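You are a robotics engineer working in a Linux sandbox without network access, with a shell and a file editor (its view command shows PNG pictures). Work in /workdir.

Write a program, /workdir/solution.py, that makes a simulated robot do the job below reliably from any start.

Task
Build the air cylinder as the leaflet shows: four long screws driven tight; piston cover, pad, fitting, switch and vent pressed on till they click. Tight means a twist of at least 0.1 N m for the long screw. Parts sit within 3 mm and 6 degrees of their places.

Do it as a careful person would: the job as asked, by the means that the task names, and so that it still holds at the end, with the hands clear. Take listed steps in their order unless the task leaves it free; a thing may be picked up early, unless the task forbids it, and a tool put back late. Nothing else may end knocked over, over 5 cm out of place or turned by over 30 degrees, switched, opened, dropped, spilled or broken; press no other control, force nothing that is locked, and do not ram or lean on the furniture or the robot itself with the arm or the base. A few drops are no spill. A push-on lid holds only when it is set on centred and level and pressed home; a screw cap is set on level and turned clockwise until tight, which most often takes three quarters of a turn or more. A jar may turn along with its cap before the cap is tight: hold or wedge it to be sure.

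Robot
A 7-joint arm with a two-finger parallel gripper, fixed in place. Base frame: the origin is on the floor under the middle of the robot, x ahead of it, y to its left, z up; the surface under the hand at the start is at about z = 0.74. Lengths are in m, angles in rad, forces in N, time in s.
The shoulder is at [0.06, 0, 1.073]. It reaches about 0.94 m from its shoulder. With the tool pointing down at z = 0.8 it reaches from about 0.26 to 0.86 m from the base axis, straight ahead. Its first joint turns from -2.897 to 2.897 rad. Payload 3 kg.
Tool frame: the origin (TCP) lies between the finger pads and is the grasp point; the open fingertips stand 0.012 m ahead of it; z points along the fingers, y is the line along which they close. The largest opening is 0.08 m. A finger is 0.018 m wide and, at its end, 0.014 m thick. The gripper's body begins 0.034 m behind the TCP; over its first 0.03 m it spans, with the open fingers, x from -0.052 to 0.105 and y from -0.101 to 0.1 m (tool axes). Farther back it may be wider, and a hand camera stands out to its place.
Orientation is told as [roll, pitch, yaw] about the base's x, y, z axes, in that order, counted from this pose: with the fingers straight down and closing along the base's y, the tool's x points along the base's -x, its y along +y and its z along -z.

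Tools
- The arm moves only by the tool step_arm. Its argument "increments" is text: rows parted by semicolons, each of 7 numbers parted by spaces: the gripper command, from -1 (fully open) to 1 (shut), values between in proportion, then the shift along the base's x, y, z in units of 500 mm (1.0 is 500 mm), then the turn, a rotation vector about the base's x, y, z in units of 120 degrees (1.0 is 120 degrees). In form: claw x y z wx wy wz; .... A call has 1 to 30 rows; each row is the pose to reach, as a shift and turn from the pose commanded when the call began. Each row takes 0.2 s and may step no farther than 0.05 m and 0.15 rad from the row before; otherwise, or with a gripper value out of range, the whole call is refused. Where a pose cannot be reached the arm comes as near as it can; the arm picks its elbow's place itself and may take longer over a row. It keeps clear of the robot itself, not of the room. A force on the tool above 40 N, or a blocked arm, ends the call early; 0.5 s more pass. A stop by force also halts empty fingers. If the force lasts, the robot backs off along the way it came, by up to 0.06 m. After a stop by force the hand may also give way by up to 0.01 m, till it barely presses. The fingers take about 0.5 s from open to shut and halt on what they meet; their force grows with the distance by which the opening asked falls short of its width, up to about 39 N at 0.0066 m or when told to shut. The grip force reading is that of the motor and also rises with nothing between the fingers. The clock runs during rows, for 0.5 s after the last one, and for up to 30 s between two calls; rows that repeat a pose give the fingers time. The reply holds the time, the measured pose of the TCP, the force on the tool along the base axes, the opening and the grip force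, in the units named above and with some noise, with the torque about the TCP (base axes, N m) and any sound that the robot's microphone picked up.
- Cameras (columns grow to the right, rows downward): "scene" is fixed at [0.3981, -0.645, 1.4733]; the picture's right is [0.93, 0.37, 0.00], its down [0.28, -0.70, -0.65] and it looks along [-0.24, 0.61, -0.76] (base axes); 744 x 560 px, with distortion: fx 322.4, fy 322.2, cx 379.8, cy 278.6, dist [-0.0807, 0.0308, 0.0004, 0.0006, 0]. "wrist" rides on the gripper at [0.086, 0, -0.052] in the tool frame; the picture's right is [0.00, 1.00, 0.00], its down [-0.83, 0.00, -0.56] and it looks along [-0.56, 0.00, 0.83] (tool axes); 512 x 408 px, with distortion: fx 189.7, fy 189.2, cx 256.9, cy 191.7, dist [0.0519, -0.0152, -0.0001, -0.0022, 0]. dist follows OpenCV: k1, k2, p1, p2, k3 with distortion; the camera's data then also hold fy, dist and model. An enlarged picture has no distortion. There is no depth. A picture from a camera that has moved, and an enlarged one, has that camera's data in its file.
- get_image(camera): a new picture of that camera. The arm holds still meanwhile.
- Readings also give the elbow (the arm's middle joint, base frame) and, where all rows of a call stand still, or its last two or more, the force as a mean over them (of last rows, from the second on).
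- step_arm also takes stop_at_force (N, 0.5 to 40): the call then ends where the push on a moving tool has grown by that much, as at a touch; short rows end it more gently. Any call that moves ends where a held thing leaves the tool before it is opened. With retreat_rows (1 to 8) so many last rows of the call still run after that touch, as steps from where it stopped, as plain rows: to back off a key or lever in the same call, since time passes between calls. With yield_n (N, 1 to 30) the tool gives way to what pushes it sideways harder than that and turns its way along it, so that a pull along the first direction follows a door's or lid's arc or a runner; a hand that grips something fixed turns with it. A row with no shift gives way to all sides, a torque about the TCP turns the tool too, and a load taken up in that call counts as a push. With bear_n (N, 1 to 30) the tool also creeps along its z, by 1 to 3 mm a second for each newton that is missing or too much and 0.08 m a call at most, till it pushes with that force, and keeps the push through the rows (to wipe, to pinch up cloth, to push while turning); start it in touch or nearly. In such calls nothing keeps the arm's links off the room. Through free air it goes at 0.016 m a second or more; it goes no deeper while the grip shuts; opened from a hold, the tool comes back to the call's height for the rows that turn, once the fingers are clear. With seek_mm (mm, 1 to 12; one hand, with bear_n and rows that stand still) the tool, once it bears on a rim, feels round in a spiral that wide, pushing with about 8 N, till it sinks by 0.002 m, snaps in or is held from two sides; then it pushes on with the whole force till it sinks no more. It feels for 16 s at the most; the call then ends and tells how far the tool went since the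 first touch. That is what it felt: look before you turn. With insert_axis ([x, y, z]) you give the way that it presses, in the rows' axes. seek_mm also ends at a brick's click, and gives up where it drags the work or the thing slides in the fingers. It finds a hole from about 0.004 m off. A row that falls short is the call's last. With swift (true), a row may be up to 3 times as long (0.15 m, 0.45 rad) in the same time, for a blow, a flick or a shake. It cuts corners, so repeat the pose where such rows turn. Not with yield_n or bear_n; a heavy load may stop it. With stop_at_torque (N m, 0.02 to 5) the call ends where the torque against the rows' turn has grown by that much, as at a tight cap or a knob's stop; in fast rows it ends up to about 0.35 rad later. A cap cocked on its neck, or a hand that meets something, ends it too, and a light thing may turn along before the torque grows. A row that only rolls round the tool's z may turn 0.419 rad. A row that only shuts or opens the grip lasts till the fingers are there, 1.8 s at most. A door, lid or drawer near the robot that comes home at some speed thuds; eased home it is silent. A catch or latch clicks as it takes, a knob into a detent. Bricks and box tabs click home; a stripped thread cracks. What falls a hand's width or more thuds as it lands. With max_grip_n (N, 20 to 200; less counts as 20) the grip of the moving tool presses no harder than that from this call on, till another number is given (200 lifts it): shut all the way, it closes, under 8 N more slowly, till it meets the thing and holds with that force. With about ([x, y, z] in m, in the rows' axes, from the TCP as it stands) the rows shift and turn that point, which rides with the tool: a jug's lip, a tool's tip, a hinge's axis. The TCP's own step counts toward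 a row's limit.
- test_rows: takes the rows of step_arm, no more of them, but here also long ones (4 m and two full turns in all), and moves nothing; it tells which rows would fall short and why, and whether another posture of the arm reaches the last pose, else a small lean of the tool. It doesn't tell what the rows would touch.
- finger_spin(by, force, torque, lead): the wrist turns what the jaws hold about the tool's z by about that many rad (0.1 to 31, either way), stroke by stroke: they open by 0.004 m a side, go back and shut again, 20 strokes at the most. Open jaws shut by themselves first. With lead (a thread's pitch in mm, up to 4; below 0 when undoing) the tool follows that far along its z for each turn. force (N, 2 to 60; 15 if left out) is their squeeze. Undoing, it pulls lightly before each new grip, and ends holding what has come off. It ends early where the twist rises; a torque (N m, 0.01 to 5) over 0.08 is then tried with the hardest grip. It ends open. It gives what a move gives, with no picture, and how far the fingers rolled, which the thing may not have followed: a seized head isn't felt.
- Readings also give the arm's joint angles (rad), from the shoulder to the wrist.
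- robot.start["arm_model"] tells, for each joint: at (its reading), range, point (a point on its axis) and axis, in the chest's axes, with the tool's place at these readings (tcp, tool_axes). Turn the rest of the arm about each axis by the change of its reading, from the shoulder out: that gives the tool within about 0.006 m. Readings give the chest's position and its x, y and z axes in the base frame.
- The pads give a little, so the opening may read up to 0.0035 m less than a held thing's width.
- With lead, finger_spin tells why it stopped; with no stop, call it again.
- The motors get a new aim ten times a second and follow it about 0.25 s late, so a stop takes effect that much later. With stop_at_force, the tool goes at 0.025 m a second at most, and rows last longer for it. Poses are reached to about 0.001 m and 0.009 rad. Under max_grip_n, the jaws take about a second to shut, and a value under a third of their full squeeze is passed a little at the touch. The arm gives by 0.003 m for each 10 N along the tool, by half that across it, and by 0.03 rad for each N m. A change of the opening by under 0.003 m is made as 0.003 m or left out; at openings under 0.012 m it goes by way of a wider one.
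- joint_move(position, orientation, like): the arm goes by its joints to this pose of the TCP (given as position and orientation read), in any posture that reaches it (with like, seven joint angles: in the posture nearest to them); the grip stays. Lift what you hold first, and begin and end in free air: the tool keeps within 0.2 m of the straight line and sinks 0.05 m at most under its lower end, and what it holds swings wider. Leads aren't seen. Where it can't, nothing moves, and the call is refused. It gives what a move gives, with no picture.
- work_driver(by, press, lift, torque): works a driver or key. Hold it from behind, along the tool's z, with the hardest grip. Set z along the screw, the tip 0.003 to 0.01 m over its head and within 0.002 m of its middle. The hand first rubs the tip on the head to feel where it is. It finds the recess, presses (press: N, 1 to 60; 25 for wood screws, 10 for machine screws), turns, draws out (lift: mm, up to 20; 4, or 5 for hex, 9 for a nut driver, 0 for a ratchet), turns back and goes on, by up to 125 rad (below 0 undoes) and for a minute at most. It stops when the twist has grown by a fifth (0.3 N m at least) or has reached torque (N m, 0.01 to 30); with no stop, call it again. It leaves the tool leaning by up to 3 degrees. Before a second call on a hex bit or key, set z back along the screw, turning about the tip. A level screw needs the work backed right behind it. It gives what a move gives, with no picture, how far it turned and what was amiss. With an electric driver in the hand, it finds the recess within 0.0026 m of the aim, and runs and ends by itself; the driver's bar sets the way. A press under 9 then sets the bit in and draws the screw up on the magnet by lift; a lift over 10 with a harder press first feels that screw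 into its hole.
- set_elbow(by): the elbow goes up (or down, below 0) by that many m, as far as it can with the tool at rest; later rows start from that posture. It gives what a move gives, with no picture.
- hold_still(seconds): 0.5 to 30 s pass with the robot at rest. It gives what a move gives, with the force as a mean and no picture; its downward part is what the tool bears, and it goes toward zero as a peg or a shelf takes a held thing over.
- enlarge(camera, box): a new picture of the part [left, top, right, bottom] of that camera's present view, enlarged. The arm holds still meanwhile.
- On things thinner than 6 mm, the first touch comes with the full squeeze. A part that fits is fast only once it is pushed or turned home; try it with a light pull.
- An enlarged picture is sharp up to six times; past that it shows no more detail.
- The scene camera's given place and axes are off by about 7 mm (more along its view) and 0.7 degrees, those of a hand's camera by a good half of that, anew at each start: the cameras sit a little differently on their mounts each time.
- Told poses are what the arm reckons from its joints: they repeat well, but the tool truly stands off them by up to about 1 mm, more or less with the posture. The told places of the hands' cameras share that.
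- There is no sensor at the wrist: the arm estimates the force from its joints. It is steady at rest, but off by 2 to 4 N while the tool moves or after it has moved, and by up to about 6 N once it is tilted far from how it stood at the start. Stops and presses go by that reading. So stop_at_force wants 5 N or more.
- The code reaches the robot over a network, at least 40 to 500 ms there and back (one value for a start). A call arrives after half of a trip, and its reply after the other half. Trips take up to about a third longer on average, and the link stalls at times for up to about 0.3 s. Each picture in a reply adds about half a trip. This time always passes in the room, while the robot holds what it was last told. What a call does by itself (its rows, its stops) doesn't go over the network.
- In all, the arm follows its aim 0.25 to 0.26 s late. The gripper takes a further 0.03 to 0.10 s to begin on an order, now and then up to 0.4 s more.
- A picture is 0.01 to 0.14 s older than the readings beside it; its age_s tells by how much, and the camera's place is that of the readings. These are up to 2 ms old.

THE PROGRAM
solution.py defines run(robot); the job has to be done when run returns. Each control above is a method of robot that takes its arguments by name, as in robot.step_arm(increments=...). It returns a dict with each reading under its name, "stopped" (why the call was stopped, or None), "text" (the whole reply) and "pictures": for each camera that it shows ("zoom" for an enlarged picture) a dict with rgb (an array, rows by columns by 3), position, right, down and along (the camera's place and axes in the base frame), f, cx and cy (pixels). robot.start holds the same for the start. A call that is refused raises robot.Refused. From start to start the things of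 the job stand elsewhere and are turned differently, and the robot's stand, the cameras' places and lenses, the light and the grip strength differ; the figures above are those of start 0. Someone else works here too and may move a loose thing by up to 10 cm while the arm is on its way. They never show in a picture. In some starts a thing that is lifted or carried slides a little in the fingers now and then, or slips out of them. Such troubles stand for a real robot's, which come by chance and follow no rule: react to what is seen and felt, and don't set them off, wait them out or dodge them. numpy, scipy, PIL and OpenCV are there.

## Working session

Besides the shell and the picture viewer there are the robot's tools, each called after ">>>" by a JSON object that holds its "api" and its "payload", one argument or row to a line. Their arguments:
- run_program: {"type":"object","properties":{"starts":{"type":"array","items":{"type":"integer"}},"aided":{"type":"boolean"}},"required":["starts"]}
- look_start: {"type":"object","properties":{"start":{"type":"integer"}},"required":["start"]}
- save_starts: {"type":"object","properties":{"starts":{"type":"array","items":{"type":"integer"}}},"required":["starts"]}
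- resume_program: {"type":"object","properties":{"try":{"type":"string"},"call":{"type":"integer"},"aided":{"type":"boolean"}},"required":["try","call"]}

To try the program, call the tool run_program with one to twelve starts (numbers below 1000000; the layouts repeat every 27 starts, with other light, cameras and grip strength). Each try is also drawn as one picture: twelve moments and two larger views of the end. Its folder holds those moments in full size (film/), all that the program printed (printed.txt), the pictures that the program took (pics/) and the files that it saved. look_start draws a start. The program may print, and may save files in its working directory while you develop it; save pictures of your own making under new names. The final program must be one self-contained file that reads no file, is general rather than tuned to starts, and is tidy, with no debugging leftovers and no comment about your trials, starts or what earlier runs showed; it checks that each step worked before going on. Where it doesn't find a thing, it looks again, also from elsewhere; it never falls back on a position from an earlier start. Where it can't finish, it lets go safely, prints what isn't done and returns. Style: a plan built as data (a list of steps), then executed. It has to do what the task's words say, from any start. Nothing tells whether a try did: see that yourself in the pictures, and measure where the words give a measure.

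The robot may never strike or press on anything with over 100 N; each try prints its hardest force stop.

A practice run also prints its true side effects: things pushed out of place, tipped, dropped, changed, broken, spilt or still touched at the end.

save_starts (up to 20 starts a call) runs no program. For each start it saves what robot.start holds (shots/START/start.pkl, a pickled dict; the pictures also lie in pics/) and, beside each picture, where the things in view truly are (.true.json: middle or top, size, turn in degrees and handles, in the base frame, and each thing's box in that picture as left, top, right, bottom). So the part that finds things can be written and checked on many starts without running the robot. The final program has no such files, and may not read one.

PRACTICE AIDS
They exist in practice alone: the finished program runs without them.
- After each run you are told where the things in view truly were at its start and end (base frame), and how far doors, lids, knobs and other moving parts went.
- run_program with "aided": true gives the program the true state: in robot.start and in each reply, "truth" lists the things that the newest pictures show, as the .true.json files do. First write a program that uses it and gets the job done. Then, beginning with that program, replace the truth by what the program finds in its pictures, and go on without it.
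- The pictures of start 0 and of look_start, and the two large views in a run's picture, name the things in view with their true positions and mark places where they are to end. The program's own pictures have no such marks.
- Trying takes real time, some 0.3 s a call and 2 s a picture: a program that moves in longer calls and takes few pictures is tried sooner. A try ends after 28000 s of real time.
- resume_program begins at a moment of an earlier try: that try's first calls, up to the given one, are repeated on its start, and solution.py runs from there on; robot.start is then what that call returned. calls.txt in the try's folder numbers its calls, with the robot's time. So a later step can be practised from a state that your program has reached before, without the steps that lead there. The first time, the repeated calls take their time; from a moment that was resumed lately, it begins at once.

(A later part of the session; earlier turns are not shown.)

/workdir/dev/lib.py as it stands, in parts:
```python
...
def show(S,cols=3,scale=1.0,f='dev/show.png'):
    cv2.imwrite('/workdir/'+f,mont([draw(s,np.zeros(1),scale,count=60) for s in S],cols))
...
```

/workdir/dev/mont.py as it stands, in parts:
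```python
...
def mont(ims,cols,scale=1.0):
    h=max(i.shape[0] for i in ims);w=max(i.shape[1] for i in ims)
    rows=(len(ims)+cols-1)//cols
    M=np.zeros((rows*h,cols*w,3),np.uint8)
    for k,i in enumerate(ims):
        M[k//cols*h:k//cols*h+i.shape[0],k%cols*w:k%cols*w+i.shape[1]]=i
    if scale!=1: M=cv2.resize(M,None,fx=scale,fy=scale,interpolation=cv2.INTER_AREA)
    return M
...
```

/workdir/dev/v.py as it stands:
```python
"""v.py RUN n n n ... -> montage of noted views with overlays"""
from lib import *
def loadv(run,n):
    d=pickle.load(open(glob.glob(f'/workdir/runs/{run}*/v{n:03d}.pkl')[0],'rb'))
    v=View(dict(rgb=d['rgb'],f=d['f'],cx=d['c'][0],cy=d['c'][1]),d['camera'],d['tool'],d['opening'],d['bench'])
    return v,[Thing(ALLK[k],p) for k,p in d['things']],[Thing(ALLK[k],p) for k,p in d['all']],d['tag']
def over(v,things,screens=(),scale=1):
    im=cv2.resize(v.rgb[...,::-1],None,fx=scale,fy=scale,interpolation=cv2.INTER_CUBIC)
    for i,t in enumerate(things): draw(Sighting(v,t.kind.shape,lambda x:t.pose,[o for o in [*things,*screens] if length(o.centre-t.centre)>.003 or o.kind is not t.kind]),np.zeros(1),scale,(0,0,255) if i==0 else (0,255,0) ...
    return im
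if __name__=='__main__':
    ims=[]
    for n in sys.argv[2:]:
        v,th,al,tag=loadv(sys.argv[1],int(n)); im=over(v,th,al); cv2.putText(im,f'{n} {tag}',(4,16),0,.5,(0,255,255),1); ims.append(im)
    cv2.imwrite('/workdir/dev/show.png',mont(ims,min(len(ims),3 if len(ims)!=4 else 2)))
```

>>> {"api": "resume_program", "payload": {
  "try": "030_start30",
  "call": 138
}}

```text
start 30: the program ran to its end; ended at 322 s after 30 calls; force stops 0; side effects: none; picture: runs/031_start30/film.png
truly, at the start (base frame, m): piston rod middle [0.748, 0.532, 0.754], turned -82.0 degrees; piston seal middle [0.627, 0.514, 0.744], turned -2.0 degrees; magnet ring middle [0.531, 0.14, 0.744], turned 76.0 degrees; piston seal middle [0.598, 0.341, 0.744], turned -105.0 degrees; return spring middle [0.531, 0.293, 0.76], turned -104.0 degrees; bumper ring middle [0.411, 0.35, 0.744], turned 113.0 degrees; barrel gasket middle [0.469, 0.231, 0.758], turned -57.0 degrees; cylinder barrel middle [0.614, 0.045, 0.79], turned -176.0 degrees; front cap middle [0.735, -0.076, 0.753], turned -148.0 degrees; rod bush middle [0.932, -0.165, 0.751], turned -6.0 degrees; piston cover middle [0.308, 0.321, 0.744], turned -21.0 degrees; stopper pad middle [0.837, -0.202, 0.751], turned 142.0 degrees; air fitting middle [0.274, 0.499, 0.748], turned -144.0 degrees; vent filter middle [0.361, 0.477, 0.748], turned -91.0 degrees; piston switch middle [0.499, 0.361, 0.775], turned -55.0 degrees; long screw middle [0.792, -0.01, 0.815], turned -44.0 degrees
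truly, at the end (base frame, m): piston rod middle [0.358, 0.631, 0.753], turned 46.0 degrees; piston seal middle [0.627, 0.514, 0.744], turned -2.0 degrees; magnet ring middle [0.531, 0.14, 0.744], turned 76.0 degrees; piston seal middle [0.598, 0.341, 0.744], turned -105.0 degrees; return spring middle [0.531, 0.293, 0.76], turned -104.0 degrees; bumper ring middle [0.411, 0.35, 0.744], turned 113.0 degrees; barrel gasket middle [0.647, 0.18, 0.776], turned 109.0 degrees; cylinder barrel middle [0.614, 0.045, 0.79], turned -176.0 degrees; front cap middle [0.732, -0.081, 0.753], turned -135.0 degrees; rod bush middle [0.932, -0.165, 0.751], turned -6.0 degrees; piston cover middle [0.308, 0.321, 0.744], turned -21.0 degrees; stopper pad middle [0.837, -0.202, 0.751], turned 142.0 degrees; air fitting middle [0.684, 0.143, 0.781], turned 75.0 degrees; vent filter middle [0.307, 0.434, 0.748], turned -92.0 degrees; piston switch middle [0.499, 0.361, 0.775], turned -55.0 degrees; long screw middle [0.792, -0.01, 0.815], turned -44.0 degrees
real 289 s
```

```bash
cd /workdir; grep -v '  found\|  confirm' runs/031*/log.txt | cut -c1-250 | tail -40;  grep -v '  confirm\| aim \|pressing\|rehearsed\|step_arm: stopped=stopped in row .*changed\|draw out\|STATE' runs/030_start30/log.txt | cut -c1-170 | tail -n +105
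```

```text
   0.0 == STATE 3 call 138 real 228: put the fitting in its place
   0.0 rehearsed fitting cost=[0.97 1.13]
   0.0 plan fitting cost=[0.97 1.13] fall=5.31 tilt=[-25.78 64.99]
 281.0   nearby fitting here=0.24 there=0.24 shift=[-0.24 -0.18 0.51]
 286.0 grip fitting short=0.02 opening=13.60 width=15.00
 294.7 aim rank=2.00 support=[0.43 0.51 0.56] moved=[-1.51 -0.27 2.92] turned=4.46 shift=[-0.01 0.12 -0.25] #2
 296.4 aim rank=0.00 support=[0.55 0.55 0.58] moved=[-0.02 -0.08 0.07] turned=0.17 shift=[-0.24 0.04 -0.42] #3
 298.4    step_arm: stopped=stopped in row 3: the force on the tool changed by as much a F=[-1.00 3.10 1.80] 
 300.0    step_arm: stopped=stopped in row 2: the force on the tool changed by as much a F=[-0.90 3.20 2.50] 
 300.0 lowered short=4.46 fall=5.31 force=[-0.90 3.20 2.50]
 304.7    step_arm: stopped=stopped in row 8: it sank and bears again, or is held from t F=[-0.30 3.60 2.00] the tool went since the first touch=[-0.0006, -0.0015, -0.0105]
 304.7 felt short=-6.14 aside=[-1.30 -0.08 -6.14] force=[-0.30 3.60 2.00]
 307.4 locate fitting score=0.44 off=[0.15 -0.85 -0.23] lean=2.54 yaw=0.00 shift=[-0.11 0.06 -0.15] #4
 307.4 == STATE 4 call 158 real 277: press the fitting on till it clicks
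 314.6    step_arm: stopped=stopped in row 4: the force on the tool changed by as much a F=[-1.00 2.20 0.00] 
 314.6 touch fitting height=-0.03 force=[-1.00 2.20 0.00]
 315.5 pressing z=73.40 force=[-0.90 2.70 5.10]
 316.4 pressing z=73.30 force=[-3.60 1.30 10.90]
 317.3 pressing z=73.20 force=[-4.30 0.90 16.60]
 318.2    step_arm: stopped=None F=[-7.40 -0.30 20.50] heard=snap
 318.2 pressing z=72.20 force=[-7.40 -0.30 20.50]
 319.7 == STATE 5 call 167 real 287: end
 739.1 locate bumper score=0.42 off=[-0.38 0.22 -0.05] lean=0.57 yaw=0.00 shift=[-0.47 -0.13 -0.42] #74
 739.1 plan barrel cost=[0.01 1.39] fall=26.33 tilt=[-5.00 -5.00]
 748.8 grip barrel short=-0.17 opening=47.20 width=48.00
 761.7 lowered short=0.23 fall=26.33 force=[-0.10 1.20 -0.10]
 764.4 locate barrel score=0.68 off=[0.58 -0.11 1.08] lean=0.11 yaw=0.00 shift=[-0.23 0.09 -0.24] #78
 764.4 plan front cap cost=[3.34 0.73] fall=0.00 tilt=[-32.63 -30.00]
 778.1 grip front cap short=-0.79 opening=57.80 width=57.60
 793.8 lowered short=-0.18 fall=0.00 force=[1.40 0.60 0.20]
 796.8 locate front cap score=0.56 off=[0.17 0.52 1.07] lean=0.15 yaw=0.16 shift=[0.49 -0.08 -0.74] #83
 796.8 plan long screw cost=[0.01 1.18] fall=19.10 tilt=[-0.00 0.00]
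 809.1 grip long screw short=0.06 opening=4.00 width=6.00
 825.3 lowered short=0.42 fall=19.10 force=[-0.40 1.20 0.30]
 828.2 locate long screw score=0.89 off=[-0.01 -0.26 -0.21] lean=0.13 yaw=0.00 shift=[-0.41 0.01 0.03] #87
 828.2 plan long screw cost=[0.00 1.26] fall=19.10 tilt=[-0.00 -0.01]
 841.6 grip long screw short=-0.26 opening=4.00 width=6.00
 855.9 lowered short=-0.21 fall=19.10 force=[-0.50 2.60 2.10]
 858.6 locate long screw score=0.52 off=[-0.01 -0.06 -0.34] lean=0.37 yaw=0.00 shift=[-0.22 -0.11 0.00] #91
 858.6 plan long screw cost=[0.64 1.29] fall=19.58 tilt=[-10.00 -10.01]
 869.5 grip long screw short=-0.18 opening=4.00 width=6.00
 883.8 lowered short=-0.11 fall=19.58 force=[-0.50 0.60 1.40]
 886.7 locate long screw score=0.75 off=[-0.08 -0.10 -0.36] lean=0.29 yaw=0.00 shift=[-0.06 -0.38 0.21] #95
 886.7 plan long screw cost=[0.19 1.22] fall=20.38 tilt=[-15.00 -15.00]
 897.3 grip long screw short=0.66 opening=4.00 width=6.00
 912.7 lowered short=0.25 fall=20.38 force=[3.80 -0.60 2.10]
 915.6 locate long screw score=0.55 off=[-0.03 -0.03 -0.25] lean=0.20 yaw=0.00 shift=[-0.20 -0.21 -0.52] #99
 921.6   nearby electric driver here=0.23 there=0.08 shift=[6.32 71.45 0.21]
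 928.1 grip electric driver short=-0.33 opening=41.80 width=42.00
 950.3    step_arm: stopped=stopped in row 8: it sank and bears again, or is held from t F=[1.10 1.00 0.10] the tool went since the first touch=[0.0009, 0.0027, -0.0072] 
 953.3 driven tip=[-0.37 -0.99 131.52]
 967.9    step_arm: stopped=stopped in row 8: it sank and bears again, or is held from t F=[1.70 1.90 -0.50] the tool went since the first touch=[-0.0003, -0.0012, -0.006
 970.7 driven tip=[0.05 -0.26 131.64]
 984.3    step_arm: stopped=stopped in row 8: it sank and bears again, or is held from t F=[1.90 1.10 0.90] the tool went since the first touch=[0.0001, -0.0011, -0.0082]
 986.6    step_arm: stopped=None F=[0.10 0.30 14.30] heard=click
 990.4 driven tip=[0.09 -0.51 131.55]
1009.7    step_arm: stopped=stopped in row 8: it sank and bears again, or is held from t F=[2.20 1.80 -1.00] the tool went since the first touch=[-0.0004, 0.0033, -0.006]
1012.6 driven tip=[0.49 -0.57 131.67]
1025.0 lowered short=-0.22 fall=0.00 force=[3.70 0.70 0.30]
1027.6 locate electric driver score=0.17 off=[0.76 -0.19 0.56] lean=2.05 yaw=0.85 shift=[-0.50 -0.18 -0.07] #111
1027.6 Drag bush for bush cost=3.78 opening=80.00 tilt=30.00
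1042.9 dragged bush height=0.92 push=10.40 force=[4.60 4.00 11.10] went=[-48.70 -85.30 -1.90]
1044.4 plan bush cost=[0.60 1.01] fall=10.15 tilt=[-30.00 -30.00]
1056.9 grip bush short=-0.71 opening=28.80 width=30.00
1069.8 lowered short=0.38 fall=10.15 force=[-0.90 0.00 2.60]
1072.4 locate bush score=0.59 off=[0.04 -0.10 1.62] lean=0.19 yaw=0.00 shift=[-0.48 -0.47 -0.68] #116
1086.4   found wiper score=0.55 at=[756.90 -94.16 743.61]
1086.4 plan wiper cost=[0.35 0.83] fall=5.63 tilt=[-25.00 -25.00]
1097.5 grip wiper short=-0.65 opening=24.60 width=26.00
1106.5 lowered short=-0.13 fall=5.63 force=[1.20 0.50 3.60]
1109.1 locate wiper score=0.36 off=[-0.25 -0.11 0.73] lean=1.56 yaw=0.00 shift=[0.26 -0.06 -0.03] #120
1109.1 plan pad cost=[0.31 0.22] fall=7.32 tilt=[-10.00 -10.00]
1120.0 grip pad short=0.42 opening=32.20 width=36.00
1131.3 lowered short=2.91 fall=7.32 force=[-2.10 0.70 12.60]
1140.1 lowered short=3.98 fall=6.46 force=[-1.00 -0.90 9.30]
1149.1 lowered short=4.41 fall=6.46 force=[-2.30 1.30 8.60]
1156.7 lowered short=-0.08 fall=6.46 force=[1.20 1.80 2.10]
1159.3 locate pad score=0.55 off=[0.31 0.19 0.44] lean=0.26 yaw=0.00 shift=[-0.02 0.08 0.09] #130
1164.2 touch pad height=1.07 force=[-0.50 0.50 1.70]
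1168.9    step_arm: stopped=None F=[-5.80 -3.20 27.00] heard=snap
1170.4 plan vent cost=[0.30 1.08] fall=0.48 tilt=[-1.99 89.99]
1183.9 grip vent short=0.11 opening=15.20 width=16.00
1198.9 lowered short=1.04 fall=0.48 force=[-3.40 2.30 5.70]
1202.0 locate vent score=0.51 off=[-0.10 -0.40 1.17] lean=0.32 yaw=0.00 shift=[-0.26 -0.14 -0.86] #134
1210.8 touch vent height=0.36 force=[1.20 1.30 1.00]
```

```bash
cd /workdir && export OMP_NUM_THREADS=1 OPENBLAS_NUM_THREADS=1 && awk '$1>1119 && $1<1160' runs/030_start30/log.txt | cut -c1-190 | grep aim; grep -v '  confirm\|  found\| aim \|pressing\|rehearsed\|step_arm: stopped=stopped in row .*changed\|draw out\|STATE\| grip ' runs/030_start54/log.txt | cut -c1-150; cat > dev/t.py <<'EOF'
from v import *
ims=[]
for run,n in (('030_start30',122),('030_start30',123),('030_start30',129)):
    v,th,al,tag=loadv(run,n)
    ims.append(over(v,th,al,1))
cv2.imwrite('dev/show.png',mont(ims,3))
EOF
python3 dev/t.py
```

```text
1125.0 aim rank=1.00 support=[0.38 0.43 0.43] moved=[-2.83 0.54 0.87] turned=0.15 shift=[0.04 -0.03 -0.30] #122
1127.2 aim rank=0.00 support=[0.55 0.55 0.57] moved=[-0.43 -0.71 0.32] turned=0.31 shift=[0.34 0.10 0.25] #123
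1133.5 aim rank=0.00 support=[0.50 0.50 0.51] moved=[-0.47 -0.66 0.34] turned=0.25 shift=[0.23 0.10 -0.14] #124
1135.7 aim rank=0.00 support=[0.47 0.47 0.47] moved=[-0.27 -0.66 0.24] turned=0.24 shift=[0.35 -0.02 0.09] #125
1142.4 aim rank=0.00 support=[0.49 0.50 0.50] moved=[-0.49 -0.74 0.32] turned=0.25 shift=[0.15 0.11 -0.08] #126
1144.6 aim rank=0.00 support=[0.49 0.49 0.50] moved=[-0.32 -0.60 0.25] turned=0.27 shift=[0.21 0.18 -0.15] #127
1151.4 aim rank=0.00 support=[0.51 0.52 0.52] moved=[-0.50 -0.62 0.34] turned=0.23 shift=[0.32 0.07 0.03] #128
1153.5 aim rank=0.00 support=[0.49 0.49 0.49] moved=[-0.33 -0.62 0.26] turned=0.28 shift=[0.25 0.10 0.33] #129
  59.8 found: fixture, leaflet, leaflet, screw rack, long screw, long screw, long screw, long screw, switch rack, switch, cap holder, driver rack, ele
  59.8 Drag vent for vent cost=1.69 opening=8.80 tilt=0.00
  85.7 dragged vent height=0.95 push=6.70 force=[-1.20 -3.90 7.80] went=[8.40 37.70 -0.40]
  87.3 Transfer vent for vent cost=1.49 opening=28.00 tilt=10.25
 128.3 plan gasket cost=[0.64 0.80] fall=6.50 tilt=[-0.00 0.00]
 151.6 lowered short=0.64 fall=6.50 force=[0.30 2.10 -0.80]
 154.2 locate gasket score=0.84 off=[-0.13 0.04 -0.70] lean=0.13 yaw=0.00 shift=[0.06 -0.09 0.22] #6
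 154.2 plan fitting cost=[0.88 1.44] fall=5.92 tilt=[40.93 -50.00]
 182.4 lowered short=0.45 fall=5.92 force=[0.00 -2.20 -0.30]
 185.5 locate fitting score=0.30 off=[-0.14 -0.10 -0.45] lean=0.37 yaw=0.00 shift=[-0.64 -0.40 0.43] #10
 193.8 touch fitting height=-0.63 force=[-0.50 2.60 -0.20]
 197.0    step_arm: stopped=None F=[-7.00 -1.90 20.30] heard=snap
 198.4 plan switch cost=[0.19 0.29] fall=0.00 tilt=[0.00 -0.00]
 202.3   nearby vent here=0.28 there=0.28 shift=[-2.85 -0.78 0.13]
 221.6 lowered short=0.79 fall=0.00 force=[-0.10 0.40 -0.40]
 224.1 locate switch score=0.66 off=[0.03 0.31 -0.16] lean=0.97 yaw=-0.51 shift=[-0.07 -0.82 -0.14] #14
 231.2 touch switch height=0.18 force=[-0.70 1.00 -1.30]
 232.7 plan rod cost=[0.00 0.01] fall=0.00 tilt=[-0.00 0.00]
 253.8 lowered short=-0.18 fall=0.00 force=[-1.30 0.70 -2.80]
 256.3 locate rod score=0.50 off=[0.21 -0.32 -0.13] lean=0.15 yaw=0.00 shift=[-0.24 -0.15 0.10] #18
 256.3 plan seal cost=[0.01 3.33] fall=110.79 tilt=[5.00 5.00]
 274.1 lowered short=1.17 fall=110.79 force=[-0.90 0.40 -2.00]
 275.1    step_arm: stopped=None F=[-1.00 0.60 -1.80] heard=thud
 276.6 locate seal score=0.62 off=[0.21 -0.26 0.44] lean=0.24 yaw=0.00 shift=[-0.27 -0.35 -0.01] #22
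 276.6 plan magnet cost=[0.06 3.09] fall=102.25 tilt=[10.00 10.00]
 296.9 lowered short=0.33 fall=102.25 force=[-1.40 1.10 -1.60]
 299.3 locate magnet score=0.48 off=[0.28 -0.19 -0.44] lean=0.37 yaw=0.00 shift=[-0.20 -0.53 -0.20] #26
 299.3 plan seal cost=[0.30 2.83] fall=94.20 tilt=[10.00 10.00]
 318.0 lowered short=0.20 fall=94.20 force=[0.00 -0.40 -2.50]
 320.7 locate seal score=0.70 off=[0.38 -0.13 0.27] lean=0.35 yaw=0.00 shift=[-0.05 -0.50 -0.12] #30
 320.7 plan piston cover cost=[0.10 2.62] fall=86.30 tilt=[0.00 -0.00]
 340.1 lowered short=0.20 fall=86.30 force=[-0.40 -0.10 -1.60]
 342.8 locate piston cover score=0.79 off=[0.13 -0.26 0.28] lean=0.31 yaw=0.00 shift=[-0.11 -0.70 0.11] #34
 351.5 touch piston cover height=-0.69 force=[2.10 -2.50 0.30]
 353.3 plan spring cost=[0.01 2.11] fall=50.30 tilt=[-0.00 0.00]
 376.5 lowered short=-0.00 fall=50.30 force=[0.60 0.10 -2.20]
 379.0 locate spring score=0.43 off=[0.05 0.16 0.57] lean=0.50 yaw=0.00 shift=[0.20 -0.43 -0.14] #38
 379.0 plan bumper cost=[0.55 1.46] fall=28.57 tilt=[10.00 10.00]
 404.0 lowered short=0.01 fall=28.57 force=[-0.70 1.30 -1.20]
 406.4 locate bumper score=0.44 off=[0.18 -0.20 -0.31] lean=0.40 yaw=0.00 shift=[0.11 -0.46 -0.04] #42
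 406.4 plan barrel cost=[0.01 1.39] fall=26.25 tilt=[-5.00 -5.00]
 427.8 lowered short=0.43 fall=26.25 force=[-0.10 1.50 -2.40]
 430.2 locate barrel score=0.67 off=[0.49 -0.34 0.82] lean=0.16 yaw=0.00 shift=[-0.16 -0.21 -0.16] #46
 430.2 plan front cap cost=[0.02 1.61] fall=2.44 tilt=[-0.48 5.00]
 448.7 lowered short=-0.30 fall=2.44 force=[-0.50 -0.20 -3.50]
 451.1 locate front cap score=0.68 off=[-0.17 -0.23 0.58] lean=0.13 yaw=0.14 shift=[0.08 -0.23 -0.05] #50
 451.1 plan long screw cost=[0.21 1.18] fall=19.10 tilt=[-0.00 0.00]
 477.4 lowered short=0.32 fall=19.10 force=[-0.30 1.70 -1.60]
 480.2 locate long screw score=0.69 off=[-0.04 0.01 -0.30] lean=0.20 yaw=0.00 shift=[0.05 0.03 0.27] #54
 480.2 plan long screw cost=[0.04 1.24] fall=19.10 tilt=[-0.00 0.00]
 503.2 lowered short=-0.90 fall=19.10 force=[-0.70 0.40 -0.60]
 505.7 locate long screw score=0.50 off=[-0.02 -0.02 -0.19] lean=0.15 yaw=0.00 shift=[-0.01 -0.52 0.36] #58
 505.7 plan long screw cost=[0.16 1.26] fall=19.58 tilt=[-10.00 -10.00]
 529.9 lowered short=0.05 fall=19.58 force=[-1.30 0.30 0.90]
 532.4 locate long screw score=0.79 off=[-0.14 -0.06 -0.44] lean=0.37 yaw=0.00 shift=[0.05 -0.31 0.38] #62
 532.4 plan long screw cost=[0.03 1.20] fall=19.57 tilt=[-5.00 -5.00]
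 556.1 lowered short=-0.88 fall=19.57 force=[-1.40 0.60 -1.50]
 558.6 locate long screw score=0.49 off=[-0.05 -0.01 -0.30] lean=0.30 yaw=0.00 shift=[-0.10 -0.44 0.43] #66
 563.4   nearby electric driver here=0.25 there=0.20 shift=[-1.68 0.25 -0.20]
 588.6    step_arm: stopped=stopped in row 8: it sank and bears again, or is held from t F=[-0.60 0.60 -2.50] the tool went since the first touch=[0.0
 592.0 driven tip=[0.17 -0.68 131.82]
 606.6    step_arm: stopped=stopped in row 8: it sank and bears again, or is held from t F=[-0.70 0.20 -3.00] the tool went since the first touch=[-0.
 609.3 driven tip=[0.67 -0.25 131.97]
 634.2    step_arm: stopped=None F=[0.30 2.10 3.30] the tool went since the first touch=[-0.0018, -0.0027, -0.007] heard=click
 637.7 driven tip=[1.10 1.80 131.90]
 661.9    step_arm: stopped=None F=[1.00 0.50 3.70] the tool went since the first touch=[-0.0023, -0.002, -0.0061] heard=click
 665.5 driven tip=[0.97 1.03 132.18]
 676.7 lowered short=0.40 fall=0.00 force=[0.60 -0.20 -1.40]
 679.4 locate electric driver score=0.32 off=[0.38 -0.69 -0.09] lean=1.48 yaw=0.85 shift=[-0.69 -0.20 0.37] #78
 679.4 plan bush cost=[0.63 0.86] fall=8.38 tilt=[30.00 30.00]
 700.1 lowered short=0.24 fall=8.38 force=[-2.20 3.30 -2.20]
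 702.6 locate bush score=0.49 off=[0.17 -0.09 0.62] lean=0.38 yaw=0.00 shift=[0.04 -0.12 -0.08] #82
 702.6 plan wiper cost=[0.64 0.78] fall=5.94 tilt=[-10.00 -10.00]
 708.1   nearby wiper here=0.25 there=0.34 shift=[-0.06 -0.13 0.22]
 722.9 lowered short=-0.25 fall=5.94 force=[-1.30 -1.10 -1.30]
 725.3 locate wiper score=0.36 off=[-0.26 -0.12 0.75] lean=0.64 yaw=0.00 shift=[-0.12 -0.14 0.25] #86
 725.3 plan pad cost=[3.57 0.11] fall=0.00 tilt=[40.00 40.00]
 751.3 lowered short=0.43 fall=0.00 force=[-0.90 1.70 -4.40]
 753.9 locate pad score=0.78 off=[0.39 -0.23 -0.08] lean=0.12 yaw=0.00 shift=[-0.07 0.25 -0.09] #90
 760.0 touch pad height=0.47 force=[-1.40 1.10 -0.80]
 763.6    step_arm: stopped=None F=[-4.20 -1.20 19.30] heard=snap
 765.0 plan vent cost=[0.28 1.82] fall=0.00 tilt=[0.18 90.00]
 790.1 lowered short=1.81 fall=0.00 force=[1.10 3.50 1.70]
 793.3 locate vent score=0.52 off=[-0.09 -0.58 0.76] lean=0.10 yaw=0.00 shift=[-0.71 0.67 -0.70] #94
 801.7 touch vent height=-0.12 force=[-0.20 -1.10 -0.70]
```

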